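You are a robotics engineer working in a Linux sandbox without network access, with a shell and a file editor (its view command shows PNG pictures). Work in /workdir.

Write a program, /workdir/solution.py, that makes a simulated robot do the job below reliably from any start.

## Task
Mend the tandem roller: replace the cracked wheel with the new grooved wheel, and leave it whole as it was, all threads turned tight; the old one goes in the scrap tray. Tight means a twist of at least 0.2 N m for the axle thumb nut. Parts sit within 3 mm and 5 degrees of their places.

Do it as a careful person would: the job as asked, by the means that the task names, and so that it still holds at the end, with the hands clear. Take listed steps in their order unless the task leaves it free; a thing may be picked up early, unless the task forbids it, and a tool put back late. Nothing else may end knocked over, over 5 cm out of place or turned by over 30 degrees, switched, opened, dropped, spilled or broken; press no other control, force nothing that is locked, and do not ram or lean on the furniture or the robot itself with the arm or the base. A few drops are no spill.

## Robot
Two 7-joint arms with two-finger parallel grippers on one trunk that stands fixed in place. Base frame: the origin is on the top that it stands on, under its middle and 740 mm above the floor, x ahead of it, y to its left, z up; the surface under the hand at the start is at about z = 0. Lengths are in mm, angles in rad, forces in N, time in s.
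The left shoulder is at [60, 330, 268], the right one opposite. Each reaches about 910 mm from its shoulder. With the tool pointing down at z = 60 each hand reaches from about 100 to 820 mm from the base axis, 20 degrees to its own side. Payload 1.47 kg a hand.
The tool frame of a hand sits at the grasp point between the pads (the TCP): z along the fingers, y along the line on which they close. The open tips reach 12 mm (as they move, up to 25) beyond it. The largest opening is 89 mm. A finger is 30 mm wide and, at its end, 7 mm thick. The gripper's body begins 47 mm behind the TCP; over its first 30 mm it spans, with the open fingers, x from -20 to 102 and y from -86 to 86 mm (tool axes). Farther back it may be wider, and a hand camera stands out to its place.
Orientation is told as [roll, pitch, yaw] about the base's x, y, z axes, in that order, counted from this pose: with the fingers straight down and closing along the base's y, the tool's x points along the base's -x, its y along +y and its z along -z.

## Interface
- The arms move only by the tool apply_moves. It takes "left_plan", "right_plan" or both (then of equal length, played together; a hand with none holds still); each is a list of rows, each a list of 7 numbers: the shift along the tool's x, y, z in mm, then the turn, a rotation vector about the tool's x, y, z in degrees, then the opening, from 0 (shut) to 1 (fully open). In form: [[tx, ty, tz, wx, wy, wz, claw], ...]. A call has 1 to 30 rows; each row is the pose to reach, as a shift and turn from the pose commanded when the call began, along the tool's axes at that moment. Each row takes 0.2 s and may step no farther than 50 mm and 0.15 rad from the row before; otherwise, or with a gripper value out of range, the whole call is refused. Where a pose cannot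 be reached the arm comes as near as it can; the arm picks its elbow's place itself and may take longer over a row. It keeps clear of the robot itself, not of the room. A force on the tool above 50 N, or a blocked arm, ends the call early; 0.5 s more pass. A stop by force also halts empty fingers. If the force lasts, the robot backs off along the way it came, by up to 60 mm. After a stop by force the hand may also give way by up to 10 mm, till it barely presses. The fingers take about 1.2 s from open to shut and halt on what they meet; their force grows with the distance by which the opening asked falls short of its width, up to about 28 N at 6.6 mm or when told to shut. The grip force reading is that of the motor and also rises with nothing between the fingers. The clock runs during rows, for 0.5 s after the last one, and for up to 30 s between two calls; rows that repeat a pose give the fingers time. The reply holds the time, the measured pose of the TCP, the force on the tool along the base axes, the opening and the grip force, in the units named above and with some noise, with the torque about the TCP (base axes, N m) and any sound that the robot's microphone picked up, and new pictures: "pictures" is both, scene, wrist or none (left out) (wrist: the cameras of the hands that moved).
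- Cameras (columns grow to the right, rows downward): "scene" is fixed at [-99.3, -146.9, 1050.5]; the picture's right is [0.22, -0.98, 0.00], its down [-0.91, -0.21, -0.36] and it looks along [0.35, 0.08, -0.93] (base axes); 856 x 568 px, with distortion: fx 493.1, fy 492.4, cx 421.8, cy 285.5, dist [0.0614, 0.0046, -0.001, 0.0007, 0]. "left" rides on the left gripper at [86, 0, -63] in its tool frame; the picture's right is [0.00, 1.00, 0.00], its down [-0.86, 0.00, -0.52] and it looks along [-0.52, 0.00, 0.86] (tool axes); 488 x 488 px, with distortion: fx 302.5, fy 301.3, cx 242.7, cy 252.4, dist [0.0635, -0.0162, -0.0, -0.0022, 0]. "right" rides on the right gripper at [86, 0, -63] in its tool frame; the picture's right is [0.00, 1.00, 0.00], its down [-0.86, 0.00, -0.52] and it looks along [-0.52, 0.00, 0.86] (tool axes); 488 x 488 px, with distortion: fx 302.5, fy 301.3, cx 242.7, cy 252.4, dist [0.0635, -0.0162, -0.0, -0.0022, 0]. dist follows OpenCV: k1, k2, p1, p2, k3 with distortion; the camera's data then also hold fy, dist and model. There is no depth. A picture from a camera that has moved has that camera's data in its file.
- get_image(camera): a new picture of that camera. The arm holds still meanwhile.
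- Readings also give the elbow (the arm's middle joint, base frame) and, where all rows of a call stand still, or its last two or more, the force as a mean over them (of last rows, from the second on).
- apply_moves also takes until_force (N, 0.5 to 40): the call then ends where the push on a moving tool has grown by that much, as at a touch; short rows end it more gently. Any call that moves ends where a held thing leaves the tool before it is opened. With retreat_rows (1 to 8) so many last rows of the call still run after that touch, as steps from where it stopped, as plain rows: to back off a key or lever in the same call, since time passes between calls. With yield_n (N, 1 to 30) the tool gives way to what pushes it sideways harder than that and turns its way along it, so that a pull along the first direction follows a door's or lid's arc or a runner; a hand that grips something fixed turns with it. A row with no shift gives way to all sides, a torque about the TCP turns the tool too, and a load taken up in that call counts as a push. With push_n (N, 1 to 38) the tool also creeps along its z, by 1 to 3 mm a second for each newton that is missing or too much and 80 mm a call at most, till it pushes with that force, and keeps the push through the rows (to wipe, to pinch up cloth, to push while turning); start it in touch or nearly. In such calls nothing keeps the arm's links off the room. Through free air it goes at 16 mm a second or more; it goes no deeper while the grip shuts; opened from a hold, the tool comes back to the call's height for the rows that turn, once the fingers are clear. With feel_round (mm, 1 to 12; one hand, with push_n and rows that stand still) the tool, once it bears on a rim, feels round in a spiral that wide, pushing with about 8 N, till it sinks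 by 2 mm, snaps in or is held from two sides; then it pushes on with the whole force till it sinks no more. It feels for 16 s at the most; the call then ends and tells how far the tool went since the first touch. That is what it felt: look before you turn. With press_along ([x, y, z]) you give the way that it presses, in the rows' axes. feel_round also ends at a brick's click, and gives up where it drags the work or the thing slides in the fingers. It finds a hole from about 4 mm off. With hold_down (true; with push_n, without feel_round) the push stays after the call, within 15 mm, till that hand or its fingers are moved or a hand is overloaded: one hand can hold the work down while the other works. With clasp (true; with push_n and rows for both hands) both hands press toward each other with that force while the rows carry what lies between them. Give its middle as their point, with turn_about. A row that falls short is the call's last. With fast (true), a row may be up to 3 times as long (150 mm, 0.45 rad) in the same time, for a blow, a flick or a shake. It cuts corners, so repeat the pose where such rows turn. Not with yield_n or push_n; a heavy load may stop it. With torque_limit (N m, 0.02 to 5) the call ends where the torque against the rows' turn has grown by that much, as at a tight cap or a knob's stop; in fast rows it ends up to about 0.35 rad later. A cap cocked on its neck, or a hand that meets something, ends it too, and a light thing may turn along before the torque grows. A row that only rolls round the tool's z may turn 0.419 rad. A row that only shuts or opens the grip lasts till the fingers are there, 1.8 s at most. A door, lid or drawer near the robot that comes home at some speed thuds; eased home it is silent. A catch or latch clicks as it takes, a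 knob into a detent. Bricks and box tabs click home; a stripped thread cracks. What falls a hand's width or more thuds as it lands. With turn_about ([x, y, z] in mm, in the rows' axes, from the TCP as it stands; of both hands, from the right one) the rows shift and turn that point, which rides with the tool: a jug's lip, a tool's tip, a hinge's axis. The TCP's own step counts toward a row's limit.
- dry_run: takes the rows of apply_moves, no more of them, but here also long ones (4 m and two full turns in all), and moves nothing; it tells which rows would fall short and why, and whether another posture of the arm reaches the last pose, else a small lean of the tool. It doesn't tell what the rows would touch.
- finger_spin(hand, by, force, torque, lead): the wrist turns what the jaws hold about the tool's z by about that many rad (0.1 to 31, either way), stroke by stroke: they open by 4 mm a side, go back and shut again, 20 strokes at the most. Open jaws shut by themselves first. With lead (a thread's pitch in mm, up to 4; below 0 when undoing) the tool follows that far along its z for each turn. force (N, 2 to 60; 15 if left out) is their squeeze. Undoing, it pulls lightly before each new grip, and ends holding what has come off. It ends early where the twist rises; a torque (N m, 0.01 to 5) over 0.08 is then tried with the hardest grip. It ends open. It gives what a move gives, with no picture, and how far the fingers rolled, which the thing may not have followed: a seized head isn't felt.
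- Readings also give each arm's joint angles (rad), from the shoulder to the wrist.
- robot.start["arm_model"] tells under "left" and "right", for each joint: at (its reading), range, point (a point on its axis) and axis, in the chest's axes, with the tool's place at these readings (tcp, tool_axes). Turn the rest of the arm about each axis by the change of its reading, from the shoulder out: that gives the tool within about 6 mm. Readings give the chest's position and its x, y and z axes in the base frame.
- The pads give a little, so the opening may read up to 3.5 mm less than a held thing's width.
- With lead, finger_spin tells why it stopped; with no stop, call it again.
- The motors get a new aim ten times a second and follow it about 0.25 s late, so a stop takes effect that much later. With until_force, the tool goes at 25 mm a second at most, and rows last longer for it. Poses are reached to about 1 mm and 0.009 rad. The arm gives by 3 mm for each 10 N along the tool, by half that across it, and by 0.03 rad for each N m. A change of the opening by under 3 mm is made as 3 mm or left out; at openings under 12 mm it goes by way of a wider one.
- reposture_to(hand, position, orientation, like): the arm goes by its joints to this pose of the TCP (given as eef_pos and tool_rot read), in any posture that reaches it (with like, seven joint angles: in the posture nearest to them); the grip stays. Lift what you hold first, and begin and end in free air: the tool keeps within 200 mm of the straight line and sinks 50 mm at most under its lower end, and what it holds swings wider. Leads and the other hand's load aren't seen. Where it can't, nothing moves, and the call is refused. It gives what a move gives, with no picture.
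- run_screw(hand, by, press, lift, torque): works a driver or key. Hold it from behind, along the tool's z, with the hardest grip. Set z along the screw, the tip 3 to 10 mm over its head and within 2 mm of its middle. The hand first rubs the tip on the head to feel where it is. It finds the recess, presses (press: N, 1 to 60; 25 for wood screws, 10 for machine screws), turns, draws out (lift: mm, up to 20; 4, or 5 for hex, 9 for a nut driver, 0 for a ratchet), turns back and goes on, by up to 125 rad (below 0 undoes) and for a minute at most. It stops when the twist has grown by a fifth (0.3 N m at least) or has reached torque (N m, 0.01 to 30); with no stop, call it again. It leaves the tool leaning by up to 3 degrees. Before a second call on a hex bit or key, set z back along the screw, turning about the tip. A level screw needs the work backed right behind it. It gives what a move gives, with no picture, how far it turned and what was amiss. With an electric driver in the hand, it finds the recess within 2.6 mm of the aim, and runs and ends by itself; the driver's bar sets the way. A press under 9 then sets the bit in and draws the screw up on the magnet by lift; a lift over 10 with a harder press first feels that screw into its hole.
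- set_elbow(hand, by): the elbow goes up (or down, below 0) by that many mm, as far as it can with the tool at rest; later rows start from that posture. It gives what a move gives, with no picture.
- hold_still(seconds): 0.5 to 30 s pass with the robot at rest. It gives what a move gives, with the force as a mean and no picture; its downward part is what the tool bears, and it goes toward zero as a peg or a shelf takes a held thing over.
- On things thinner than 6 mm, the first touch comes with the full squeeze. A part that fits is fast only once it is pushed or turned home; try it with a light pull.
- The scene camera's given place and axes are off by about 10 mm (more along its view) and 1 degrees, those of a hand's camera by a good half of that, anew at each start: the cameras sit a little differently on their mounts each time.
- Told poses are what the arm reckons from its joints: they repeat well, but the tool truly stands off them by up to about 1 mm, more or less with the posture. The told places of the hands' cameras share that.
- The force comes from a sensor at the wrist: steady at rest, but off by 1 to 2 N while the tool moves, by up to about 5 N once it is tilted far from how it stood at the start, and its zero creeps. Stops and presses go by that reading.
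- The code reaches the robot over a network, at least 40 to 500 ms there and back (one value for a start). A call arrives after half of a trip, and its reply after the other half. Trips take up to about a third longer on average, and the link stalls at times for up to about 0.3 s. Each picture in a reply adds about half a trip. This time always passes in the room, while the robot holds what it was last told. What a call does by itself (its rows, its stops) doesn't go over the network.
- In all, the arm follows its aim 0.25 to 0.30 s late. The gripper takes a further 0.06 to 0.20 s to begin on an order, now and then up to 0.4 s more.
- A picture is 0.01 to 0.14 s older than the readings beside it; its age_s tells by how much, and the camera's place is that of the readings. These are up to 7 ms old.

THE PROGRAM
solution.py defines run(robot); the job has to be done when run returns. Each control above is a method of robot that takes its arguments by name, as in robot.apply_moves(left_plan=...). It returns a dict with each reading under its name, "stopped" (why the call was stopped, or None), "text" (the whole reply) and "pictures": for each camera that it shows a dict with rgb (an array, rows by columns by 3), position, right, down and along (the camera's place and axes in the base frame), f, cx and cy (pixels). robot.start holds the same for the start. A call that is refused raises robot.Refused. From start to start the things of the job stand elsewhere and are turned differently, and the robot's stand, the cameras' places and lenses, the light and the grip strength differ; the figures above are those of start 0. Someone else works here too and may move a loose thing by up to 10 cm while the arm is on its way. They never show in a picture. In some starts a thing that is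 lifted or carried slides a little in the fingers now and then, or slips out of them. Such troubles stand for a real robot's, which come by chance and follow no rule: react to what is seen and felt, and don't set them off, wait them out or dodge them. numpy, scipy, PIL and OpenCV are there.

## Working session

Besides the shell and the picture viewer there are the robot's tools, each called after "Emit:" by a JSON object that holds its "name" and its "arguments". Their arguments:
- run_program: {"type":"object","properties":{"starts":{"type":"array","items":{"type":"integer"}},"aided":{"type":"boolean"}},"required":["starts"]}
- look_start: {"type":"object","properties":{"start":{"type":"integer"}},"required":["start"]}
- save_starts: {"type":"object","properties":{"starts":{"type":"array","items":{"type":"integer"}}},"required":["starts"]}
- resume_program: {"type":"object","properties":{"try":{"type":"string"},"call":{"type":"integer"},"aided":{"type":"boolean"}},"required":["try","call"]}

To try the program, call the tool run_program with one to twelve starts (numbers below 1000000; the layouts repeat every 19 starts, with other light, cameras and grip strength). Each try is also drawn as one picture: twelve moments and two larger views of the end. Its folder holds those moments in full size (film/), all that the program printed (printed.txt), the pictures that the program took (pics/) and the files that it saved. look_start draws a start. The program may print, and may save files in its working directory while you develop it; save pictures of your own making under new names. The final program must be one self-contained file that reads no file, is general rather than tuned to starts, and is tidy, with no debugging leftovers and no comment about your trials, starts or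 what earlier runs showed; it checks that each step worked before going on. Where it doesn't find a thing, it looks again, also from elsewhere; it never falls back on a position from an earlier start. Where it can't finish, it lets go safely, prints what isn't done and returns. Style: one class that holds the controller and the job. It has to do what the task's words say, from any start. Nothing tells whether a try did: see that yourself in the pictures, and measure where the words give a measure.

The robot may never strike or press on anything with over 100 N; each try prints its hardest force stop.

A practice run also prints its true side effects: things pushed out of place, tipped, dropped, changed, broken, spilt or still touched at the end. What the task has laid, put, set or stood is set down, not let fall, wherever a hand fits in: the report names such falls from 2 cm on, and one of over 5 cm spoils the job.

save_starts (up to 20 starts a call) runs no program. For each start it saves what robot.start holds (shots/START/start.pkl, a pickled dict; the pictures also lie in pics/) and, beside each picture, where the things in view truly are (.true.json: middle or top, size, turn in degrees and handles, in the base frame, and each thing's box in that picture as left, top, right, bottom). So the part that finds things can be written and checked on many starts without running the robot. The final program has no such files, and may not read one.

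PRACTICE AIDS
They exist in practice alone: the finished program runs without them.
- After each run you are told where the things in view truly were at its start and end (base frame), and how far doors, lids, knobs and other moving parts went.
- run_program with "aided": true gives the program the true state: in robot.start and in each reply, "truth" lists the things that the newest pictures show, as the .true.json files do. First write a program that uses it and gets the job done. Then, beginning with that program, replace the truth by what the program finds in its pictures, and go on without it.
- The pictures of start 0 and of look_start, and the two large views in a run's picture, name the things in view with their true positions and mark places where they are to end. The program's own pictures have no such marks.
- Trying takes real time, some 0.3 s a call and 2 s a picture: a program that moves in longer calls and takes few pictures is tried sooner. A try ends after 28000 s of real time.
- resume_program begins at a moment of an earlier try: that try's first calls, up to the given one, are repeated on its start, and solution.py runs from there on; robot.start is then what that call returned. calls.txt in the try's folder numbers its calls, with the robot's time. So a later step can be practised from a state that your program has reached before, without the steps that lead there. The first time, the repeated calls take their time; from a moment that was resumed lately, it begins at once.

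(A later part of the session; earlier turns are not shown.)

```bash
cd /workdir && sed -n 1,430p src/e_job.py
```

```text
    # ------------------------------------------------------------------ finding things

    def panorama(self):
        """Pictures all round from where the hand is."""
        views = []
        for roll in (140, 70, 0, -70, -140):
            self.roll(roll - self.roll_at(self.here()))
            views.append(self.look())
        return views

    def survey(self):
        """Find the roller, the leaflet, the tray and the new wheel, and choose the arm."""
        views = [self.view('scene', self.robot.start['pictures']['scene'])]
        for hand in HANDS:
            self.hand = hand
            self.get_ready()
        bench = self.grid(pose(400, 0), 720, 6)
        for shift in ((0, 0), (-140, 110), (90, 150)):
            views.append(self.look('scene'))
            for hand, inward in zip(HANDS, (-1, 1)):
                self.hand = hand
                self.travel(pose(shift[0], inward * shift[1]) @ self.home())
                views += self.panorama()
                self.travel(self.home())
            found = [self.agreed([self.roller_sightings(view, bench) for view in views]),
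                     self.agreed([self.sightings(view, TRAY, self.grid(pose(400, 0), 720, 12), 10)
                                  for view in views]),
                     self.agreed([self.sightings(view, NEW_WHEEL, bench, 6) for view in views])]
            if all(found):
                break
        else:
            raise RuntimeError('the roller, the tray or the new wheel is nowhere to be seen')
        self.overview = views
        self.roller, self.tray, wheel = (places[0] for places in found)
        self.leaflet = self.find_leaflet(views)
        self.new_wheel = self.add_part('new wheel', NEW_WHEEL, wheel, 'bench')

        def effort(hand):
            lean = sum(abs(self.least_lean(self.roller @ pose(x), hand)) for x in (-50, 50))
            return lean, self.polar(self.roller, hand)[0]
        self.main_hand, self.hand = sorted(HANDS, key=effort)
        self.use(self.main_hand)

    def measure_roller(self):
        """Look at the nuts from all round: that places the studs and the camera on its hand."""
        views = self.views_all_round(self.roller)
        roller = self.calibrate(views, self.roller, NUT, pose([-STUD_X, STUD_X], 0, NUT_Z))
        if roller is None:
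            raise RuntimeError('the nuts of the roller cannot be made out')
        self.roller = max((roller, roller @ pose(yaw=180)), key=lambda frame: sum(
            self.outline_match(view, COVER, frame @ pose(0, COVER_Y, COVER_Z), 3, 'bench')[0]
            for view in views))
        self.leaflet = self.find_leaflet(self.overview + views[1::2])

    def views_all_round(self, frame):
        """Close pictures of a place from many sides and heights."""
        self.opening[self.hand] = 75
        bearing = self.polar(frame)[1]
        views = []
        for roll, high, aside in ((140, 0, 0), (105, 1, 25), (70, 0, -15), (35, 1, -25), (0, 0, 0),
                                  (-35, 1, 25), (-70, 0, 15), (-105, 1, -25), (-140, 0, 0)):
            for z in (190, 150, 118) if high else (118,):
                goal = pose(*frame[:2, 3], z, bearing + roll) @ pose(-10, aside)
                if self.clearance(goal, 75) >= 14 and self.route(goal):
                    self.travel(goal)
                    views.append(self.look())
                    break
        return views

    def marks_in(self, view, frame, shape, seats, spread):
        """For each part seated in a frame that shows well: its seat and the pixel of its top."""
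        def rough(poses):
            return sum(self.outline_match(view, shape, poses @ seat, margin)
                       for seat in seats for margin in (3, 9))
        near, _ = self.refine(rough, frame, [spread, spread, 0, 0, 0, spread / 2])
        fits = [self.sharpen(view, shape, near @ seat, [1, 1, 0, 0, 0, 0]) for seat in seats]
        return [(seat, self.project(view, raised(seen, shape.height)[:3, 3]))
                for seat, (seen, match) in zip(seats, fits) if match > 0.5]

    def calibrate(self, views, frame, shape, seats):
        """Fit the camera's place to parts seated in a frame; give the true frame, or None."""
        def misses(guess, frame, marks):
            top = frame @ pose(*guess[6:8], shape.height, guess[8])
            pixels = [self.project(view, (top @ seat)[:3, 3], motion(guess[:6])) - pixel
                      for view, seat, pixel in marks]
            return np.append(np.ravel(pixels) / 0.5, guess[:6] / [5, 5, 10, 0.6, 0.6, 0.6])
        for spread in (8, 1.5):
            marks = [(view, *mark) for view in views
                     for mark in self.marks_in(view, frame, shape, seats, spread)]
            if len(marks) <= 2 * len(seats):
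                return None
            best = least_squares(misses, np.zeros(9), loss='soft_l1', f_scale=1.5,
                                 args=(frame, marks))
            self.note('calibrate', len(marks), best.x, np.std(best.fun[:-6]) * 0.5)
            self.mount[self.hand] = motion(best.x[:6])
            frame = frame @ pose(*best.x[6:8], 0, best.x[8])
        return frame

    def facing_out(self, frame, yaws):
        """The yaws, those first that turn the camera away from the nearest part of the robot."""
        x, y = min((frame[:2, 3] - column for column in self.columns), key=norm)
        return sorted(yaws, key=lambda yaw: abs(wrap(yaw - np.degrees(np.arctan2(y, x)))))

    def hand_poses(self, frame, height, yaws=None, lean_too=False):
        """Hand poses this high over a place: upright where the arm allows, else leaning."""
        bearing = self.polar(frame)[1]
        least = self.least_lean(frame)
        groups = []
        if abs(least) < 3:
            any_yaw = bearing + np.arange(-135, 136, 15)
            groups.append(pose(*raised(frame, height)[:3, 3],
                               self.facing_out(frame, any_yaw if yaws is None else yaws)))
        if lean_too:
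            side = 1 if self.polar(frame)[0] > np.mean(REACH) else -1
            yaws = [bearing] if yaws is None else yaws
            upright = pose(*frame[:3, 3], self.facing_out(frame, yaws))
            for extra in (3, 7, 12, 18):
                groups.append([self.outward(place, least + side * extra) @ pose(z=height)
                               for place in upright])
        return groups

    def choose(self, groups, opening, but=None, back=60, least_room=1):
        """The roomiest pose of the first group that has one which the arm can get down to."""
        for group in groups:
            rooms = self.clearance(group, opening, but)
            if but is not None:                 # nothing else may come between the fingers
                rooms *= self.overlap(group, but.shape.width, 1, but) <= 0
            for index in np.argsort(-rooms, kind='stable'):
                goal = group[index]
                if rooms[index] >= least_room and self.route(
                        raised(goal, back), raised(goal, back / 2), goal):
                    return goal
        return None

    def recognise(self, view, shape, near, radius, others=()):
        """The pose of a thing that lies flat on the bench, or None."""
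        step = 8 if len(shape.yaws) > 1 else 4
        ground = None if shape is TRAY else 'bench'     # nothing else is red
        for _, frame in self.sightings(view, shape, self.grid(near, radius, step), step, ground):
            if all(apart(frame, other) > 20 for other in (*others, self.roller @ pose(y=COVER_Y))):
                turn = 3 if len(shape.yaws) > 1 else 0
                frames = [frame, frame @ pose(yaw=180)] if shape is COVER else [frame]
                fits = [self.sharpen(view, shape, start, [4, 4, 0, 0, 0, turn], ground)
                        for start in frames]
                frame, match = max(fits, key=lambda fit: self.rim_match(view, shape.top, fit[0])[0])
                self.note('recognise', shape.colour, frame, match)
                if match > (0.35 if shape is TRAY else 0.55):
                    return frame
        return None

    def views_round(self, near, height):
        """Pictures of a place from three sides, as far as the arm allows."""
        opening = self.opening[self.hand] = 0 if self.load else FULL_OPENING
        radius, bearing = self.polar(near)
        spot = pose(*self.shoulder[self.hand], 0, bearing) @ pose(np.clip(radius, 230, 660))
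        way = 1 if self.roll_at(self.here()) > 0 else -1
        views = []
        for rolls in ((115, 75), (0, 30, -30), (-115, -75)):
            places = [pose(*spot[:2, 3], height + up, bearing + way * roll) @ pose(back)
                      for up, back in ((0, 0), (0, -45), (130, 0)) for roll in rolls]
            goal = self.choose([[place] for place in places], opening, back=0, least_room=14)
            if goal is not None:
                self.travel(goal)
                views.append(self.look())
        return views

    def likes_of(self, part):
        """Where the other parts of the same shape are."""
        return [other.pose for other in self.parts
                if other.shape is part.shape and other is not part]

    def spot(self, views, part, near, radius):
        """The best match of a part in these pictures, whichever way up, and its pose."""
        if len(views) < 2:
            return 0, near
        shape = part.shape
        step = max(shape.width / 7, radius / 60)
        middles = self.grid(near, radius, step)[:, None] @ pose(z=np.arange(5, 58, step))
        middles = middles.reshape(-1, 4, 4)

        def tint(reach):
            return np.mean([self.sample(view, shape.colour, middles, circle(reach, 6)[0])
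                            for view in views], (0, 2))
        core = tint(3 if shape is COVER else shape.width / 4)
        likely = np.argsort(0.6 * tint(0.9 * shape.width) - core)
        middles = middles[likely[core[likely] > (0.65 if shape is COVER else 0.45)][:3000]]
        if not len(middles):
            return 0, near
        match, frame = self.fit_any_way_up(views, shape, middles, self.likes_of(part))
        self.note('spot', shape.colour, frame, match, len(middles))
        return match, frame

    def locate(self, part):
        """Look for a lost part from ever higher up, then from close by; note how it lies."""
        near, fits = part.pose, []
        for height in (135, 250, 420):
            match, frame = self.spot(self.views_round(near, height), part, near, 1.2 * height)
            if match > 0.55 and (height > 135 or apart(frame, near) > 55):
                fits.append((match - 0.3, frame))
                match, frame = self.spot(self.views_round(frame, 135), part, frame, 45)
            fits.append((match, frame))
            match, frame = max(fits, key=lambda fit: fit[0])
            if match > 0.9:
                break
        shape = part.shape
        if match < (0.5 if shape is COVER else 0.65):
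            raise RuntimeError('it is nowhere to be seen')
        if shape is not NUT and tilt_of(frame) > 90:
            frame = frame @ pose(z=shape.height) @ pitched(180)
        x, y, z = (inv(self.tray) @ frame @ pose(z=shape.height / 2))[:3, 3]
        askew = abs(wrap(yaw_of(frame) - yaw_of(part.seat))) if shape is COVER else 0
        part.pose, part.place = frame, 'astray'
        if shape is OLD_WHEEL and abs(x) < 55 and abs(y) < 40 and z < 31:
            part.place = 'tray'
        elif apart(frame, part.seat) < 3.5 and max(tilt_of(frame), 3 * askew) < 15:
            part.pose = raised(part.seat, max(frame[2, 3] - part.seat[2, 3], 0))
            part.place = 'roller'
        elif tilt_of(frame) < 9 and placed(frame, shape.body)[:, 2].max() < shape.height + 4.2:
            part.pose = pose(*frame[:2, 3], 0, yaw_of(frame))
        self.note('located', part.place, part.pose)

    def find_cracked_wheel(self):
        """Which of the two wheels is the browned one."""
        yaws = yaw_of(self.roller) + np.array([-90, 90, -45, 45, 135, -135])
        for yaw in self.facing_out(self.roller, yaws):
            goal = self.choose([[pose(*self.roller[:2, 3], 112, yaw)]], 60, back=0)
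            if goal is not None:
                self.travel(goal)
                view = self.look()
                tops = self.roller @ pose([-STUD_X, STUD_X], 0, WHEEL_Z + OLD_WHEEL.height)
                brown, white = (self.sample(view, colour, tops, circle(19)[0]).mean(1)
                                for colour in ('brown', 'white'))
                self.note('wheels', brown, white)
                worn = brown - white
                if abs(worn[0] - worn[1]) > 0.6:
                    return np.argmax(worn)
        raise RuntimeError('it is not clear which wheel is cracked')

    # ------------------------------------------------------------------ taking and laying

    def grasp_yaws(self, shape, frame, on_roller):
        """The hand's yaws for a part: across the cover, and along the roller for what is in it."""
        if shape is COVER:
            return yaw_of(frame) + self.cover_yaws
        if on_roller and shape is not NUT:
            return yaw_of(self.roller) + np.array([-90, 90])
        return None

    def hand_for(self, frame, wanted, lean):
        """The wanted hand if it gets to a place with this lean, else the one that leans least."""
        return min(HANDS, key=lambda hand: (max(abs(self.least_lean(frame, hand)), lean),
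                                            hand != wanted))

    def square_grasp(self, part):
        """The hand's pose for taking a part that lies level, or None; sets the opening."""
        shape, on_roller = part.shape, part.place == 'roller'
        yaws = self.grasp_yaws(shape, part.pose, on_roller)
        groups = self.hand_poses(part.pose, shape.grasp, yaws,
                                 lean_too=not on_roller and shape is not COVER)
        hull = self.hull(shape.width)
        groups = [[raised(goal, max(1.5 - placed(goal, hull)[:, 2].min(), 0)) for goal in group]
                  for group in groups]
        for spare in (13,) if on_roller else (28, 12):
            self.opening[self.hand] = shape.width + spare
            goal = self.choose(groups, shape.width + spare, part, least_room=1 if on_roller else 4)
            if goal is not None:
                return goal
        return None

    def odd_grasp(self, part):
        """The hand's pose for a part that lies tilted or hemmed in, or None; sets the opening."""
        shape, frame, band = part.shape, part.pose, part.shape.band
        body = placed(frame, shape.body)
        if shape is COVER and tilt_of(frame) > 50 and abs(frame[2, 1]) > 0.7:   # by its faces
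            frame = frame @ motion([0, 0, shape.height / 2, -90 * np.sign(frame[2, 1]), 0, 0])
            band = (7, shape.width / 2)
        axis, band = frame[:3, 2], placed(frame, np.outer(band, [0, 0, 1]))
        heading = np.degrees(np.arctan2(axis[1], axis[0]))
        yaws = (yaw_of(frame) + np.array([0, 180]) if shape is COVER
                else heading + np.arange(0, 360, 15))
        options = []
        for tip, yaw in product({0, min(20, tilt_of(frame)), min(40, tilt_of(frame))}, yaws):
            toward = yaw if axis[2] < -0.98 else heading
            turned = pose(*band.mean(0), toward) @ pitched(-tip) @ pose(yaw=yaw - toward)
            up = axis @ turned[:3, :3]
            askew = np.degrees(np.arcsin(min(abs(up[1]), 1)))
            if shape is COVER and askew > 14:
                continue
            left_over = abs(levelling(up) - np.clip(levelling(up), *PITCH_RANGE))
            cost = askew + 0.3 * left_over + 0.1 * tip + 12 * (not self.wrist_is_free(turned))
            width = np.ptp(body @ turned[:3, 1])
            for spare, margin, penalty in ((14, 4.5, 0), (7, 2.5, 14), (5, 1, 30)):
                shifts = np.array([3, -3, 9, -9] + [25, -25, 45, -45] * (shape is COVER))
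                goals = turned @ pose(shifts, 0, tip_depth(width) - 5)
                hull = np.vstack([self.hull(width), self.hull(width + spare)])
                rise = self.rise_needed(goals, hull, margin, part)
                for shift, goal, by in zip(shifts, goals, np.maximum(rise + 1.5, 0)):
                    goal = raised(goal, by)
                    held = placed(inv(goal), band)[:, 2].max() + tip_depth(width)
                    tried = sum(np.allclose(goal[:3, :3], miss[:3, :3], atol=0.3)
                                and apart(goal, miss) < 10 for miss in part.misses)
                    if held > 2.5 and width + spare < FULL_OPENING:
                        extra = penalty + 0.3 * abs(shift - 3) + 0.5 * by + 25 * tried
                        options.append((cost + extra, width + spare, [goal]))
        path = self.cheapest(options)
        return path[0] if path else None

    def cheapest(self, options):
        """Of (cost, opening, path), the best path the arm can take, or None; sets the opening."""
        failed = []
        for _, opening, path in sorted(options, key=lambda option: option[0]):
            if not any(np.allclose(path[0][:3, :3], other[:3, :3]) for other in failed):
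                self.opening[self.hand] = opening
                if self.route(raised(path[0], 60), raised(path[0], 30), *path):
                    self.note('odd', path, opening, _)
                    return path
                failed.append(path[0])
        return None

    def shove(self, part):
        """With shut fingers, push a part that cannot be gripped out toward the open bench."""
        body = placed(part.pose, part.shape.body)
        lanes = product(range(0, 360, 15), [0])
        if part.shape is COVER:
            lanes = product(range(0, 360, 90), (0, -22, 22, -60, 60, -72, 72))
        options = []
        for (side, aside), turn, length in product(lanes, (90, -90, 0, 180), (45, 22)):
            lane = pose(*body.mean(0)[:2], 0, yaw_of(part.pose) + side) @ pose(y=aside)
            along, across, z = placed(inv(lane), body).T
            front, half_width = (11, 15) if turn % 180 else (15, 7)
            along = np.where(np.abs(across) < half_width, along, 99)
            top = z[along < along.min() + 8].max()
            tips = lane @ pose(along.min() - front + np.linspace(-6, length, 5), yaw=turn)
            path = np.array([self.outward(tip, self.least_lean(tips[0])) @ pose(z=tip_depth(0))
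                             for tip in tips])
            rise = max(self.rise_needed(path, self.hull(0), 3, part).max() + 2, top - 10)
            way = lane[:3, 0]
            moved = body + np.multiply.outer((10, length / 2, length), way)[:, None]
            blocked = np.mean(self.depth_in(moved, 0.1, part) > 3)
            hemmed_in = np.mean(self.depth_in(moved[-1] * [1, 1, 0], 18, part) > 0)
            if along.min() < 99 and top - rise > 3 and blocked < 0.15:
                lean = abs(self.least_lean(pose(*moved[-1].mean(0))))
                cost = (90 * blocked + 30 * hemmed_in + lean
                        + 6 * sum(way @ earlier > 0.9 for earlier in part.shoves)
                        - min(top - rise, 7) - 0.2 * half_width - 0.1 * length)
                options.append((cost + self.random.uniform(0, 3), 0, raised(path, rise)))
        path, part.place = self.cheapest(options), 'lost'
        if path is not None:
            shift = (path[-1] - path[0])[:3, 3]
            part.shoves.append(shift / norm(shift))
            self.travel(raised(path[0], 60))
            if not self.feel(path[0], 6, step=3):
                self.feel(path[-1], 7)
                self.feel(pose(*-8 * part.shoves[-1]) @ self.here(), 7)

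    def approach(self, part):
        """Hover over a part and see just where it is; give the hand's pose for the grasp."""
        shape = part.shape
        for _ in range(4):
            level = part.place == 'roller' or part.pose[2, 3] == 0
            if level and self.hand not in self.mount:
                self.calibrate(self.views_all_round(part.pose), part.pose, shape, [pose()])
            goal = self.square_grasp(part) if level else None
            if goal is None and part.place != 'roller':
                part.place = 'astray'
                goal = self.odd_grasp(part) if len(part.misses) < 2 else None
                if goal is None:
                    self.shove(part)
                    part.misses = []
            if goal is None:
                raise RuntimeError('the hand cannot get at it')
            self.travel(raised(goal, 60))
            if part.place == 'astray':
                return goal
            view, expected = self.look(), part.pose
            if part.place == 'roller':
                turn = 0.5 if shape is COVER else 0
                seen, match = self.sharpen(view, shape, expected, [1, 1, 0, 0, 0, turn])
                self.note('on roller', shape.colour, seen, match)
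                if match < 0.4 or apart(seen, expected) > 4:
                    return goal
            else:
                seen = self.recognise(view, shape, expected, 130, self.likes_of(part))
                if seen is None:
                    break
            turn = wrap(yaw_of(seen) - yaw_of(expected)) if shape is COVER else 0
            part.pose = pose(*seen[:2, 3], expected[2, 3], yaw_of(expected) + turn)
            if apart(part.pose, expected) < 15 and abs(turn) < 8:
                return part.pose @ inv(expected) @ goal
        part.place = 'lost'
        raise RuntimeError('it is not where it was')

    def close_on(self, part):
        """Shut the fingers and check by their opening that the part is between them."""
        least, most = part.shape.width - 4.5, part.shape.width + 4.5
        if part.place == 'astray':              # it may shift in the fingers, but not flip over
            least, most = max(self.opening[self.hand] - 32, 5), 80
        self.jaws(0)
        self.grip_width = self.reading('width')
        if not least < self.grip_width < most:
            part.place = 'lost'
            raise RuntimeError('the fingers did not close on it')

    def take(self, part):
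        """Pick a part up from where it is; a nut on its stud is undone first."""
        goal = self.approach(part)
        part.misses.append(goal)
        self.settle(raised(goal, 50 if part.place == 'astray' else part.shape.height + 8))
        empty = self.reading('force')[2]
        if self.feel(goal, 6, step=4):
            part.place = 'lost'
            raise RuntimeError('the fingers met something on the way down')
        self.settle(goal)
        if part.shape is NUT and part.place == 'roller':
            self.undo(part)
        else:
            self.close_on(part)
        self.load, self.grip = part, inv(self.here()) @ part.pose
        if part.shape is not COVER:
            self.grip[:3, :3] = pitched(-levelling(self.grip[:3, 2]))[:3, :3]
        self.grip[1, 3] = 0
        if part.shape is COVER and part.place == 'roller':
            self.cover_yaws = np.round([-yaw_of(self.grip) / 180]) * 180
        lowest = placed(part.pose, part.shape.body)[:, 2].min()
        rise = max(STUD_TOP + 8 - lowest, 5) if part.place != 'bench' else 20
        self.sure = part.place != 'astray' or part.pose[2, 3] == 0
        part.place = 'hand'
        self.note('hold', part)
        start = self.here()
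        if self.feel(raised(start, rise), 9, step=3) or empty - self.reading('force')[2] > 3.3:
```

```bash
cd /workdir && sed -n 430,849p src/e_job.py
```

```text
        if self.feel(raised(start, rise), 9, step=3) or empty - self.reading('force')[2] > 3.3:
            self.feel(start, 5)
            self.let_go(part, 'lost')
            raise RuntimeError('it does not lift freely')
        part.misses, part.shoves = [], []

    def let_go(self, part, place, spare=12):
        part.place, self.load = place, None
        self.jaws(min(max(self.grip_width, part.shape.width) + spare, FULL_OPENING))
        self.follow(self.line(raised(self.here(), 45)))

    def held_squarely(self):
        """Whether the part lies level and in the middle of the fingers."""
        offset = self.grip[:3, 3] + [0, 0, self.load.shape.grasp]
        return self.sure and tilt_of(self.grip) < 2.5 and norm(offset) < 3

    def bench_places(self, part, hands):
        """Free places on the bench that these hands reach, those with a short, clear way first."""
        step, half = 5, 100
        x, y = (np.mgrid[-half:half + 1, -half:half + 1] * step + self.roller[:2, 3, None, None])
        cells = pose(x.ravel(), y.ravel())
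        votes = sum(np.max([self.sample(view, 'bench', cells, np.zeros((1, 3))) > 0.5
                            for view in self.overview if view.camera == camera], 0)
                    for camera in ('scene', *HANDS))
        bare = cv2.medianBlur(np.uint8(votes.reshape(x.shape) >= 2), 3)
        room = step * cv2.distanceTransform(np.pad(bare, 1), cv2.DIST_L2, 5)[1:-1, 1:-1]
        places = self.grid(self.roller, 400, 20)
        if part.shape is COVER:
            places = np.concatenate([places @ pose(yaw=yaw_of(self.roller) + turn)
                                     for turn in (0, 90)])
        spots = placed(places, np.outer((-60, 0, 60) if part.shape is COVER else (0,), (1, 0, 0)))
        index = np.rint((spots[..., :2] - self.roller[:2, 3]) / step).astype(int) + half
        good = room[index[..., 0], index[..., 1]].min(1) > 55
        for hand in hands:
            radius = norm(places[:, :2, 3] - self.shoulder[hand], axis=1)
            good &= (radius > REACH[0] + 50) & (radius < REACH[1] - 50)
            good &= places[:, 0, 3] > self.shoulder[hand][0]
        for column in self.columns:
            good &= norm(spots[..., :2] - column, axis=-1).min(1) > 215
        for taken in self.taken:
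            good &= apart(places, taken) > 100
        cost = apart(places, self.roller) + 0.3 * apart(places, self.here())
        beside = inv(self.roller) @ places
        along, across = beside[:, :2, 3].T
        cost += np.abs(along - (inv(self.roller) @ part.seat)[0, 3])    # go straight off the roller
        if part.shape is COVER:
            cost += np.abs(along) + 60 * np.abs(beside[:, 1, 0]) + 40 * (across > 0)
        elif part.shape is NUT:                                         # leave the cover its place
            cost += 200 * ((np.abs(along) < 135) & (np.abs(across) < 195))
        halfway = spots[..., :2] + (self.roller - places)[:, None, :2, 3] / 2
        for other in self.parts:
            if other is not part and other.place == 'bench':
                good &= norm(spots[..., :2] - other.pose[:2, 3], axis=-1).min(1) > 75
                cost += 3 * np.maximum(65 - norm(halfway - other.pose[:2, 3], axis=-1).min(1), 0)
        return places[good][np.argsort(cost[good])]

    def lay(self, part, goal, place, spare=12):
        """Lower the part in the hand until it rests, and let go."""
        self.travel(raised(goal, 45))
        self.feel(raised(goal, 12), 4, step=4)
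        rests = self.feel(raised(goal, -10), 4) and self.here()[2, 3] < goal[2, 3] + 11
        if self.sure and not rests:
            self.sure = False
            self.taken.append(goal)
            raise RuntimeError('it does not come to rest where it should')
        rest = self.here() @ self.grip
        part.pose = pose(*rest[:2, 3], TRAY_FLOOR if place == 'tray' else 0, yaw_of(rest))
        self.let_go(part, place if self.sure else 'lost', spare)

    def park(self, part, for_hand=None):
        """Set the part in the hand down on a free place on the bench, as level as may be."""
        opening = min(part.shape.width + 22, FULL_OPENING)
        level = pitched(np.clip(levelling(self.grip[:3, 2]), *PITCH_RANGE))
        if abs(self.grip[1, 2]) > 0.7:          # held by its faces: lean it, and it settles flat
            level = motion([0, 0, 0, 35 * np.sign(self.grip[1, 2]), 0, 0])
        level = pose(*-(level @ self.grip)[:2, 3]) @ level
        level = raised(level, -placed(level, self.hull(self.grip_width))[:, 2].min())
        yaws = np.arange(0, 360, 180 if part.shape is COVER else 30)
        again = pose(yaw=self.cover_yaws[0] + yaw_of(self.grip) if part.shape is COVER else 0)
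        tried = []
        for place in self.bench_places(part, {self.hand, for_hand or self.hand}):
            if len(tried) > 40 or any(apart(place, other) < 35 for other in tried):
                continue
            goals = [goal for goal in place @ pose(yaw=yaws) @ level if self.wrist_is_free(goal)
                     and max(abs(self.roll_at(goal)), abs(self.roll_at(goal @ again))) < 120]
            if goals:
                goals = [goal for goal, depth in zip(goals, self.overlap(goals, opening, 25))
                         if depth <= 0]
            if goals:
                goals.sort(key=lambda goal: abs(self.roll_at(goal) - self.roll_at(self.here())))
                goal = self.choose([goals[:3]], opening, back=45)
                if goal is not None:
                    return self.lay(part, goal, 'bench')
                tried.append(place)
        raise RuntimeError('there is no free place on the bench')

    def view_tray(self):
        """Hover over the tray and see where it stands now."""
        for _ in range(4):
            goal = self.choose(self.hand_poses(self.tray, 128, lean_too=True)
                               + self.hand_poses(self.tray, 105), self.opening[self.hand], back=0)
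            if goal is None:
                raise RuntimeError('the hand cannot get over the tray')
            self.travel(goal)
            view = self.look()
            seen = self.recognise(view, TRAY, self.tray, 130)
            if seen is not None and apart(seen, self.tray) < 25:
                self.tray = seen
                return view
            for height in (200, 380):
                for view in self.views_round(self.tray, height) if seen is None else ():
                    seen = self.recognise(view, TRAY, self.tray, height) if seen is None else seen
            if seen is None:
                raise RuntimeError('the tray is nowhere to be seen')
            self.tray = seen
        raise RuntimeError('the tray is not found at rest')

    def scrap(self, wheel):
        """Lay the wheel in the hand into the tray and see that it lies there."""
        self.view_tray()
        yaws = yaw_of(self.tray) + np.array([90, -90, 0, 180])
        inward = pose(*self.shoulder[self.hand])
        places = sorted(self.tray @ pose([0, -12, 12], 0, TRAY_FLOOR), key=lambda place: (
            round(abs(self.least_lean(place))), apart(place, self.tray), apart(place, inward)))
        groups = [[goal @ pose(*-self.grip[:2, 3]) for goal in group] for place in places[:2]
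                  for group in self.hand_poses(place, -self.grip[2, 3], yaws, lean_too=True)]
        hull = self.hull(wheel.shape.width)
        groups = [[raised(goal, TRAY_FLOOR - placed(goal, hull)[:, 2].min()) for goal in group]
                  for group in groups]
        goal = self.choose(groups, wheel.shape.width + 6, back=45, least_room=4)
        if goal is None:
            raise RuntimeError('the hand cannot get into the tray')
        self.lay(wheel, goal, 'tray', spare=6)
        self.check_scrapped(wheel)

    def check_scrapped(self, wheel):
        """Look into the tray for the wheel."""
        view = self.view_tray()
        found = self.sightings(view, OLD_WHEEL, self.grid(self.tray, 50, 4, TRAY_FLOOR), 4, None)
        self.note('scrapped', found[:1])
        if not found or found[0][0] < 0.4:
            wheel.place = 'lost'
            raise RuntimeError('it does not lie in the tray')
        wheel.pose = found[0][1]

    # ------------------------------------------------------------------ threads

    def roll_range(self, nut):
        """How far the hand can roll either way where it is."""
        start, now = self.here(), self.roll_at(self.here())
        ends = []
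        for way in (-1, 1):
            turns = way * np.arange(0, WRIST_LIMIT - way * now + 1, 10.0)
            poses = start @ pose(yaw=turns)
            blocked = self.overlap(poses, NUT.width + 13, 14, nut) > 0
            short = self.first_short(poses)
            count = min(np.argmax(blocked) if blocked.any() else len(turns),
                        len(turns) if short is None else short - 1)
            ends.append(now + turns[max(count - 1, 0)])
        if ends[1] - ends[0] < 50:
            raise RuntimeError('the hand has no room to turn')
        return ends

    def regrip(self, nut, roll):
        """Open, roll back and take the nut again, squarely on its axis."""
        if self.opening[self.hand] == 0:
            self.jaws(NUT.width + 11)
        self.roll(roll - self.roll_at(self.here()))
        self.settle(pose(*raised(nut.pose, NUT.grasp)[:3, 3], yaw_of(self.here())))
        self.close_on(nut)

    def stroke(self, nut, to_roll, **options):
        """Turn the nut, following its thread; tell whether the turn was stopped."""
        before = self.roll_at(self.here())
        stopped = self.roll(to_roll - before, LEAD * (to_roll - before) / 360, **options)
        climb = LEAD * (self.roll_at(self.here()) - before) / 360
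        nut.pose[2, 3] = np.clip(nut.pose[2, 3] + climb, NUT_Z, THREAD_START)
        nut.turns += abs(climb) / LEAD
        return stopped

    def undo(self, nut):
        """Turn a nut until a light pull lifts it; it ends in the fingers."""
        low, high = self.roll_range(nut)
        nut.turns = 0
        while nut.turns < 12:
            self.regrip(nut, low)
            if self.stroke(nut, high):
                raise RuntimeError('the hand met something while it turned the nut')
            start = self.here()
            if nut.pose[2, 3] > THREAD_START - 0.3 and not self.feel(raised(start, 6), 4, step=1):
                nut.pose = raised(nut.pose, self.here()[2, 3] - start[2, 3])
                return
        raise RuntimeError('the nut does not come off')

    def tighten(self, nut):
        """Run a nut down from the start of its thread, and turn it tight."""
        low, high = self.roll_range(nut)
        nut.turns = 0
        if self.roll_at(self.here()) < low + 30:
            self.regrip(nut, high)
        while not self.stroke(nut, low, torque_limit=0.15,
                              step=23.5 if nut.pose[2, 3] > NUT_Z + 1.2 else 11):
            if nut.turns > THREAD_START - NUT_Z + 3:
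                raise RuntimeError('the nut does not get tight')
            self.regrip(nut, high)
        self.note('ran down', nut.turns)
        if nut.turns < THREAD_START - NUT_Z - 1.5:
            raise RuntimeError('the nut jams on its thread')
        twist = self.turn_on(nut, low, high)
        if twist < 1.25 * TIGHT:
            twist = max(twist, self.turn_on(nut, low, high))
        if twist < 1.05 * TIGHT:
            raise RuntimeError('the nut is not tight enough')
        nut.pose[2, 3] = NUT_Z

    def turn_on(self, nut, low, high):
        """Turn a seated nut on in small steps; give the greatest twist that it took."""
        self.jaws(NUT.width + 11)
        slack = self.reading('ft_torque')[2]
        self.regrip(nut, min(high, max(self.roll_at(self.here()), low + 130)))
        twist = 0
        for count in range(min(int((self.roll_at(self.here()) - low) / 5), 26)):
            self.roll(-5)
            twist = max(twist, self.reading('ft_torque')[2] - slack)
            if twist > 1.45 * TIGHT or (count > 14 and twist > 1.25 * TIGHT):
                break
        self.note('twist', twist, count)
        return twist

    # ------------------------------------------------------------------ putting on the studs

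    def see_grip(self):
        """Check that the part lies in the fingers as it was taken; if it slid, set it down."""
        part, expected = self.load, self.here() @ self.grip
        view = self.look()
        seen, _ = self.sharpen(view, part.shape, expected, [2.5, 0.7, 0, 0, 0, 0])
        shift = (inv(self.here()) @ seen)[0, 3] - self.grip[0, 3]
        match = self.rim_match(view, part.shape.top, seen)[0]
        self.note('grip', shift, match, _)
        if abs(shift) > 2.4 + part.doubts or match < 0.33 - 0.05 * part.doubts:
            part.doubts += 1
            self.sure = False
            raise RuntimeError('it slid in the fingers')
        self.grip[0, 3] += shift / 2

    def find_seat(self, goal, gap):
        """Lower the hand gently here and there till it gets down; give the offset, or None."""
        places, gaps = list(SEARCH), []
        while places:
            aside = places.pop(0)
            self.settle(pose(*aside[:2], gap + 2.5) @ goal)
            self.feel(raised(self.here(), goal[2, 3] - 5 - self.here()[2, 3]), 7, step=2.5)
            gap = self.here()[2, 3] - goal[2, 3]
            self.note('gap', gap, aside)
            if gap < 2.5:
                return aside
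            if gap < min(gaps, default=0) - 1:      # on the chamfer: the hole is close by
                places = [*(aside + 0.8 * SEARCH[1:8]), *places]
            gaps.append(gap)
        return None

    def mount_part(self, part):
        """Put the part in the hand over its stud or studs, down to its seat."""
        seat = part.seat if part.shape is not NUT else pose(*part.seat[:2, 3], THREAD_START)
        yaws = self.grasp_yaws(part.shape, seat, True)
        if part.shape is COVER:
            yaws = [yaw_of(seat) - yaw_of(self.grip)]
        over = STUD_TOP + 10 - seat[2, 3]
        part.place = 'roller'
        goal = self.choose(self.hand_poses(seat, part.shape.grasp, yaws), part.shape.width + 12,
                           part, back=over)
        part.place = 'hand'
        if goal is None:
            self.sure = False
            raise RuntimeError('the hand cannot get to its seat')
        self.travel(raised(goal, over))
        self.see_grip()
        goal = goal @ pose(*-self.grip[:3, 3] - [0, 0, part.shape.grasp])
        aside = self.find_seat(goal, over - 7.5)
        if aside is None:
            self.follow(self.line(raised(goal, over)))
            self.sure = False
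            raise RuntimeError('it does not go down to its seat')
        part.pose = pose(*aside) @ seat
        if part.shape is NUT:
            part.place, self.load = 'roller', None
            self.tighten(part)
        self.let_go(part, 'roller')

    # ------------------------------------------------------------------ the job

    def back_off(self):
        """After a mishap, free the hand and lift it clear."""
        if self.load is None and self.opening[self.hand] == 0:
            self.jaws(min(self.reading('width') + 12, FULL_OPENING))
        for _ in range(4):                      # a leaning hand may have to draw back to rise
            if tilt_of(self.here()) > 15 and self.first_short([raised(self.here(), 150)]) == 0:
                self.feel(self.here() @ pose(z=40), 15, step=4)
        if self.here()[2, 3] < 90:
            self.feel(raised(self.here(), 90 - self.here()[2, 3]), 15, step=4)

    def lies_free(self, part):
        """Whether a dropped part lies flat, within reach and out of the way."""
        return (part.place == 'astray' and part.pose[2, 3] == 0 and not self.least_lean(part.pose)
                and self.depth_in(placed(part.pose, part.shape.body), 40, part).max() <= 0)

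    def step_with(self, part, deliver, lean):
        """Do the next thing that brings a part on; tell whether it has arrived."""
        hand = self.main_hand
        if deliver == self.scrap:
            hand = self.hand_for(self.tray, hand, 2 * lean)
        if part.place == 'lost':
            self.locate(part)
            if deliver == self.park and self.lies_free(part):
                part.place = 'bench'
        elif part.place == 'tray' or (part.place == 'bench' and deliver == self.park):
            return True
        elif self.load is None:
            hand = hand if part.pose[2, 3] == 0 else self.main_hand
            self.use(hand if part.place == 'roller' else self.hand_for(part.pose, hand, lean))
            self.take(part)
        elif self.hand == hand and self.held_squarely():
            deliver(part)
            return True
        else:
            self.park(part, hand)
        return False

    def transfer(self, part, deliver):
        """Bring a part from wherever it is to where it belongs, trying again after mishaps."""
        troubles = []
        for _ in range(45):
            try:
                if self.step_with(part, deliver, lean=0 if troubles else 15):
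                    return
            except RuntimeError as trouble:
                self.note('TROUBLE', part.name, str(trouble))
                troubles.append(str(trouble))
                if troubles.count(str(trouble)) > 9:
                    break
                with suppress(RuntimeError):
                    self.back_off()
        reason = troubles[-1] if troubles else 'it does not lie level'
        raise RuntimeError(f'the {part.name}: {reason}')

    def add_part(self, name, shape, frame, place='roller'):
        """Keep track of a part; its place is roller, bench, tray, hand, astray or lost."""
        self.parts.append(SimpleNamespace(name=name, shape=shape, pose=frame.copy(), place=place,
                                          seat=frame, turns=0, doubts=0, misses=[], shoves=[]))
        return self.parts[-1]

    def open_roller(self):
        self.cover = self.add_part('cover', COVER, self.roller @ pose(0, COVER_Y, COVER_Z))
        self.nuts, self.spacers, self.wheels = (
            [self.add_part(name, shape, self.roller @ pose(x, 0, z)) for x in (-STUD_X, STUD_X)]
            for name, shape, z in (('thumb nut', NUT, NUT_Z), ('spacer', SPACER, SPACER_Z),
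                                   ('wheel', NEW_WHEEL, WHEEL_Z)))
        for part in (*self.nuts, self.cover):
            self.transfer(part, self.park)

    def remove_cracked_wheel(self):
        self.stud = self.find_cracked_wheel()
        wheel = self.wheels[self.stud]
        wheel.name, wheel.shape, self.new_wheel.seat = 'cracked wheel', OLD_WHEEL, wheel.seat
        self.transfer(self.spacers[self.stud], self.park)
        self.transfer(wheel, self.scrap)

    def fit_new_wheel(self):
        for part in (self.new_wheel, self.spacers[self.stud]):
            self.transfer(part, self.mount_part)

    def close_roller(self):
        for part in (self.cover, *self.nuts):
            self.transfer(part, self.mount_part)

    def inspect(self):
        """See from several sides that the cover and the nuts sit in their places."""
        views = self.views_round(self.roller, 150)
        self.travel(self.home())
        for part in (self.cover, *self.nuts):
            fits = [self.sharpen(view, part.shape, part.seat, [1, 1, 0, 0, 0, 0]) for view in views]
            self.note('inspect', part, [(apart(frame, part.seat), match) for frame, match in fits])
            good = sum(match > 0.4 and apart(frame, part.seat) < 3 for frame, match in fits)
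            if good < max(len(views) / 2, 1):
                raise RuntimeError(f'the {part.name} is not seen in its place')

    def give_up(self):
        """Set down what the hand holds, and lift the hand clear."""
        with suppress(RuntimeError):
            if self.load:
                self.park(self.load)
        with suppress(RuntimeError):
            if self.load:
                self.feel(raised(self.here(), -self.here()[2, 3]), 4)
                self.let_go(self.load, 'astray')
        with suppress(RuntimeError):
            self.back_off()

    def mend(self):
        steps = [('find the roller, the tray and the new wheel', self.survey),
                 ('measure the roller', self.measure_roller),
                 ('take off the nuts and the cover', self.open_roller),
                 ('lay the cracked wheel in the scrap tray', self.remove_cracked_wheel),
                 ('fit the new wheel and its spacer', self.fit_new_wheel),
                 ('put the cover on and turn the nuts tight', self.close_roller),
                 ('check the mended roller', self.inspect)]
        for index, (_, step) in enumerate(steps):
            try:
                step()
            except Exception as trouble:
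                self.note('FAILED', trouble)
                left = '; '.join(name for name, _ in steps[index:])
                print(f'Stopped, {trouble}. Not done: {left}.')
                self.give_up()
                return
        print('The roller is mended, and the cracked wheel lies in the scrap tray.')

    def note(self, *things):
        pass
```

```bash
cd /workdir && cat src/d_vision.py; cat dev/lg.sh
```

```text
    # ------------------------------------------------------------------ pictures

    def look(self, camera=None):
        camera = camera or self.hand
        return self.view(camera, self.robot.get_image(camera=camera)['pictures'][camera])

    def view(self, camera, picture):
        """A picture with its camera's pose and, for each colour, how much each pixel has it."""
        told = np.eye(4)
        told[:3] = np.column_stack([picture[key] for key in ('right', 'down', 'along', 'position')])
        logs = np.log(cv2.GaussianBlur(picture['rgb'].astype(np.float32), (0, 0), 0.7) + 6)
        tones = np.dstack([logs[..., 0] - logs[..., 1], logs[..., 2] - logs[..., 1], logs[..., 1]])
        red, blue, light = cv2.split(tones)
        bluish = (blue - red > 0.15) & (blue > -0.12) & (red < -0.08) & (light > 3.8)
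        if bluish.mean() > 0.03:
            self.bench_tone[camera] = np.median(tones[bluish], 0)
        glare = ramp(logs[..., :2].min(-1), np.log(240), np.log(254)) * ramp(blue, -0.04, -0.1)
        red, blue, light = cv2.split(tones - self.bench_tone.get(camera, BENCH_TONE))
        warm = ramp(red, 0.09, 0.17)
        neutral = warm * ramp(red, 0.47, 0.39) * ramp(blue, -0.5, -0.38)
        glint = np.maximum(glare, ramp(light, 0.25, 0.45) * warm * ramp(blue, -0.2, -0.35))
        layers = dict(
            bench=(1 - warm) * ramp(red, -0.25, -0.17) * ramp(blue, -0.25, -0.15)
            * ramp(light, -1.4, -1.1),
            white=neutral * ramp(light, -0.7, -0.4),
            dark=neutral * ramp(light, 0.1, -0.2),
            brass=np.maximum(glint, ramp(blue, -0.55, -0.8) * ramp(red, 0.22, 0.3)
                             * ramp(red, 0.8, 0.65)),
            brown=ramp(red, 0.34, 0.46) * ramp(red, 0.95, 0.8) * ramp(blue, -0.95, -0.8)
            * ramp(light, 0.2, -0.1),
            orange=ramp(red, 0.5, 0.72) * ramp(blue, -0.25, -0.42),
            red=ramp(red, 0.55, 0.85) * ramp(blue, -0.7, -0.5),
            logs=logs)
        return SimpleNamespace(camera=camera, told=told, layers=layers, dist=picture['dist'],
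                               focal=(picture['f'], picture['fy']),
                               centre=(picture['cx'], picture['cy']))

    def project(self, view, points, mount=None):
        """The pixels of points; those far outside of the view land outside of the picture."""
        mount = self.mount.get(view.camera, np.eye(4)) if mount is None else mount
        camera = view.told @ mount
        x, y, z = np.moveaxis((points - camera[:3, 3]) @ camera[:3, :3], -1, 0)
        z = np.maximum(z, 1e-3)
        x, y = np.clip(x / z, -1.3, 1.3), np.clip(y / z, -1.3, 1.3)
        k1, k2, p1, p2, k3 = view.dist
        rr = x * x + y * y
        stretch = 1 + rr * (k1 + rr * (k2 + rr * k3)) + 2 * (p1 * y + p2 * x)
        distorted = np.stack([x * stretch + p2 * rr, y * stretch + p1 * rr], -1)
        return distorted * view.focal + view.centre

    @staticmethod
    def read(layer, pixels):
        """A layer's values at rows of pixels; 0 outside of the picture."""
        pixels = pixels.astype(np.float32)
        return np.concatenate([cv2.remap(layer, pixels[first:first + 30000], None, cv2.INTER_LINEAR)
                               for first in range(0, len(pixels), 30000)])

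    def sample(self, view, layer, poses, points):
        """A layer's values at the points for each of the poses."""
        return self.read(view.layers[layer],
                         self.project(view, placed(poses.reshape(-1, 4, 4), points)))

    def outline_match(self, view, shape, poses, margin, ground=None):
        """The share of the silhouette that has the shape's colour inside and the ground outside."""
        def values_at(layer, shift):
            values = self.sample(view, layer, poses, shape.points + shift * shape.normals)
            return values.reshape(len(values), 2, -1)
        outside = values_at(ground, margin) if ground else 1 - values_at(shape.colour, margin)
        return (values_at(shape.colour, -margin).min(1) * outside.max(1)).mean(1)

    def rim_match(self, view, face, poses):
        """How sharply the picture changes across the rims of a face."""
        inner, outer = (self.sample(view, 'logs', poses, face[0] + shift * face[1])
                        for shift in (-0.5, 0.5))
        change = norm(inner - outer, axis=-1)
        return (change / (change + 0.6)).mean(1)

    def body_match(self, view, shape, poses, margin):
        """How well the silhouette of a shape stands out, whichever way up it lies."""
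        pixels = self.project(view, placed(poses, shape.body[::2]))
        farthest = (pixels @ circle(1, 16)[0][:, :2].T).argmax(1)
        corners = np.take_along_axis(pixels, farthest[..., None], 1)
        sides = np.roll(corners, -1, 1) - corners
        lengths = norm(sides, axis=-1) + 1e-6
        scale = view.focal[0] / norm(poses[:, :3, 3] - view.told[:3, 3], axis=1)
        outward = sides[..., ::-1] * [1, -1] * (margin * scale[:, None] / lengths)[..., None]
        layer = view.layers[shape.colour] + 0.5 * (1 - view.layers['bench'])
        steps = [self.read(layer, edge - outward) - self.read(layer, edge + outward)
                 for edge in (corners + share * sides for share in (0.17, 0.5, 0.83))]
        return (np.mean(steps, 0) * lengths).sum(1) / lengths.sum(1)

    def face_match(self, view, shape, poses):
        """How well the rims show on the face that is turned to the camera."""
        ray = view.told[:3, 3] - poses[:, :3, 3]
        facing = (ray * poses[:, :3, 2]).sum(1) / norm(ray, axis=1)
        return sum(ramp(side * facing, 0.1, 0.3) * (self.rim_match(view, face, poses) - 0.25)
                   for side, face in ((1, shape.top), (-1, shape.underside)))

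    def roller_match(self, view, poses, margin):
        """Two nuts on a dark cover, with bench all round."""
        nuts = [self.outline_match(view, NUT, poses @ pose(x, 0, NUT_Z), margin)
                for x in (-STUD_X, STUD_X)]
        cover = self.outline_match(view, COVER, poses @ pose(0, COVER_Y, COVER_Z), margin, 'bench')
        around = self.sample(view, 'bench', poses, rectangle(230, 130)[0]).mean(1)
        return (nuts[0] * nuts[1] * cover * around) ** 0.25

    def refine(self, match, start, spread, rounds=6, count=200):
        """Draw poses ever closer round the best ones; give the result and how well it matches."""
        middle, scatter = np.zeros(6), np.diag(np.square(spread)).astype(float)
        for _ in range(rounds):
            steps = self.random.multivariate_normal(middle, scatter, count)
            best = steps[np.argsort(match(start @ motion(steps)))[-count // 8:]]
            middle, scatter = best.mean(0), 0.85 * np.cov(best.T) + 0.15 * scatter
        frame = start @ motion(middle)
        return frame, float(match(frame[None])[0])

    def sharpen(self, view, shape, start, spread, ground=None):
        """Fit an upright shape that lies near a pose: by its silhouette, then by its rims."""
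        def match(poses, margins, weight):
            return weight * self.rim_match(view, shape.top, poses) + sum(
                self.outline_match(view, shape, poses, margin, ground) for margin in margins)
        frame, _ = self.refine(lambda poses: match(poses, (4.5, 2), 1.5), start, spread)
        frame, _ = self.refine(lambda poses: match(poses, (1.2,), 5), frame,
                               np.minimum(spread, [0.8, 0.8, 0.8, 2, 2, 0.5]))
        return frame, float(match(frame[None], (5 if shape is TRAY else 3,), 0)[0])

    @staticmethod
    def ways_to_lie(shape):
        """A few turns of a shape to search for it with, and many to fit it with."""
        if shape is COVER:
            few = [pose(yaw=yaw) @ motion([0, 0, 0, *lean, 0]) for yaw in range(0, 360, 15)
                   for lean in ((0, 7), (0, 28), (45, 0), (80, 0))]
            many = [pose(yaw=yaw) @ motion([0, 0, 0, roll, pitch, 0]) for yaw in range(0, 360, 6)
                    for roll in (-66, -44, -22, 0, 22, 44, 66, 90)
                    for pitch in (-30, -15, 0, 15, 30)]
        else:
            few = [pose(), *(pose(yaw=[0, 45, 90, 135]) @ pitched(90))]
            many = [pose(), pitched(180)]
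            many += [pose(yaw=yaw) @ pitched(tilt) for yaw in range(0, 360, 20)
                     for tilt in (20, 41, 65, 90, 120, 150)]
        return np.array(few), np.array(many)

    def fit_any_way_up(self, views, shape, middles, others):
        """The best match and pose of a shape near one of these places, but for the known ones."""
        to_foot, middle = pose(z=-np.mean(shape.band)), [0, 0, shape.height / 2, 1]

        def coarse(poses, margin=4):
            known = sum(norm((poses @ to_foot - other)[:, :3] @ middle, axis=1) < 0.7 * shape.width
                        for other in others)
            return np.mean([self.body_match(view, shape, poses @ to_foot, margin)
                            for view in views], 0) - known

        def fine(poses):
            sunk = np.maximum(-1 - placed(poses @ to_foot, shape.body[::4])[..., 2].min(1), 0)
            faces = np.mean([self.face_match(view, shape, poses @ to_foot) for view in views], 0)
            return (coarse(poses, 1.2) + coarse(poses, 3)) / 2 + 2 * faces - 0.1 * sunk

        few, many = self.ways_to_lie(shape)
        poses = (middles[:, None] @ few).reshape(-1, 4, 4)
        matches = np.concatenate([coarse(poses[first:first + 2000])
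                                  for first in range(0, len(poses), 2000)])
        fits = []
        for _ in range(2):
            best = poses[np.argmax(matches)]
            matches[apart(poses, best) < 0.6 * shape.width] = -1
            best, _ = self.refine(coarse, best, [3, 3, 3, 8, 8, 3], 4, 100)
            turned = pose(*best[:3, 3]) @ many
            values = fine(turned)
            for _ in range(5):
                start = turned[np.argmax(values)]
                values[norm(turned[:, :3, :3] - start[:3, :3], axis=(1, 2)) < 0.8] = -9
                fits.append(self.refine(fine, start, [1.5, 1.5, 1.5, 8, 8, 2], 6, 100))
        turned_over = to_foot @ pose(z=shape.height) @ pitched(180) @ inv(to_foot)
        for spread in ([1.5, 1.5, 2, 9, 9, 2], [1, 1, 1.5, 6, 6, 1], [0.5, 0.5, 0.5, 3, 3, 1]):
            best, _ = max(fits, key=lambda fit: fit[1])
            fits += [self.refine(fine, start, spread, 8) for start in (best, best @ turned_over)]
        frame, match = max(fits, key=lambda fit: fit[1])
        return match, frame @ to_foot

    @staticmethod
    def grid(centre, radius, step, z=0.0):
        """Upright poses that fill a circle round a place."""
        x, y = np.mgrid[-radius:radius + 1:step, -radius:radius + 1:step].reshape(2, -1)
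        near = np.hypot(x, y) <= radius
        return pose(centre[0, 3] + x[near], centre[1, 3] + y[near], z)

    def sightings(self, view, shape, places, margin, ground='bench', count=4):
        """The few best matches of a shape at these places, well apart, as (match, pose)."""
        inside = shape.points[len(shape.points) // 2:] * [0.7, 0.3, 1]
        places = places[self.sample(view, shape.colour, places, inside[::8]).mean(1) > 0.25]
        poses = (places[:, None] @ pose(yaw=list(shape.yaws))).reshape(-1, 4, 4)
        found = []
        matches = self.outline_match(view, shape, poses, margin, ground) if len(poses) else []
        while len(found) < count and np.max(matches, initial=0) > 0.15:
            best = np.argmax(matches)
            found.append((float(matches[best]), poses[best]))
            matches[apart(poses, poses[best]) < 0.8 * shape.width] = 0
        return found

    def roller_sightings(self, view, places):
        """Matches of the roller, as (match, pose), found by way of its nuts."""
        found = []
        for _, nut in self.sightings(view, NUT, raised(places, NUT_Z), 4, None, count=12):
            poses = raised(nut, -NUT_Z) @ pose(yaw=np.arange(0, 360, 4)) @ pose(STUD_X)
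            poses = np.concatenate([poses, poses @ pose(yaw=180)])
            matches = self.roller_match(view, poses, 4)
            if matches.max() > 0.3:
                frame, match = self.refine(lambda tried: self.roller_match(view, tried, 3),
                                           poses[np.argmax(matches)], [2, 2, 0, 0, 0, 2], 3, 80)
                found.append((match, frame))
        return found

    @staticmethod
    def agreed(sightings):
        """Places sorted by how strongly the views agree on them, from a list for each view."""
        left = [found for in_view in sightings for found in in_view]

        def support(frame):
            return sum(max([match ** 3 for match, other in in_view if apart(frame, other) < 35],
                           default=0) for in_view in sightings)
        places = []
        for _, frame in sorted(left, key=lambda found: -support(found[1]) - found[0]):
            if all(apart(frame, other) > 45 for other in places):
                places.append(frame)
        return places

    def find_leaflet(self, views):
        """The leaflet's easel, as the pose of the middle of its foot, or None."""
        def match(poses, margin):
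            total = 0
            for view in views:
                inner, outer = (self.sample(view, 'white', poses, edge[:56:2])
                                for edge in (LEAFLET.points - margin * LEAFLET.normals,
                                             LEAFLET.points + margin * LEAFLET.normals))
                front = self.sample(view, 'bench', poses, foot - [0, margin, 0])
                back = self.sample(view, 'white', poses, foot + [0, 0.45 * margin, 0.9 * margin])
                total = total + (inner - outer).mean(1) + (front * back).mean(1)
            return total
        foot = np.outer(np.linspace(-190, 190, 8), [1, 0, 0])
        places = self.grid(self.roller, 520, 30)
        poses = (places[:, None] @ pose(yaw=np.arange(0, 360, 15))).reshape(-1, 4, 4)
        poses = poses[(inv(poses) @ self.roller)[:, 1, 3] < 0]
        fits = [self.refine(lambda tried: match(tried, 22) + match(tried, 8), poses[index],
                            [20, 15, 0, 0, 0, 6], 6, 120)
                for index in np.argsort(match(poses, 25))[-3:]]
        frame, value = max(fits, key=lambda fit: fit[1])
        self.note('leaflet', frame, value)
        return frame if value > 1 else None

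#!/bin/bash
# lg.sh RUN FROM TO
awk -v a=$2 -v b=$3 '$1+0>=a && $1+0<=b' /workdir/runs/$1/log.txt | sed -e 's/<transfer.* \([lr] \[\)/ \1/; s/<fetch//; s/first_short<//; s/hand would fall short: row/SHORT/' | cut -c1-${4:-210}
```

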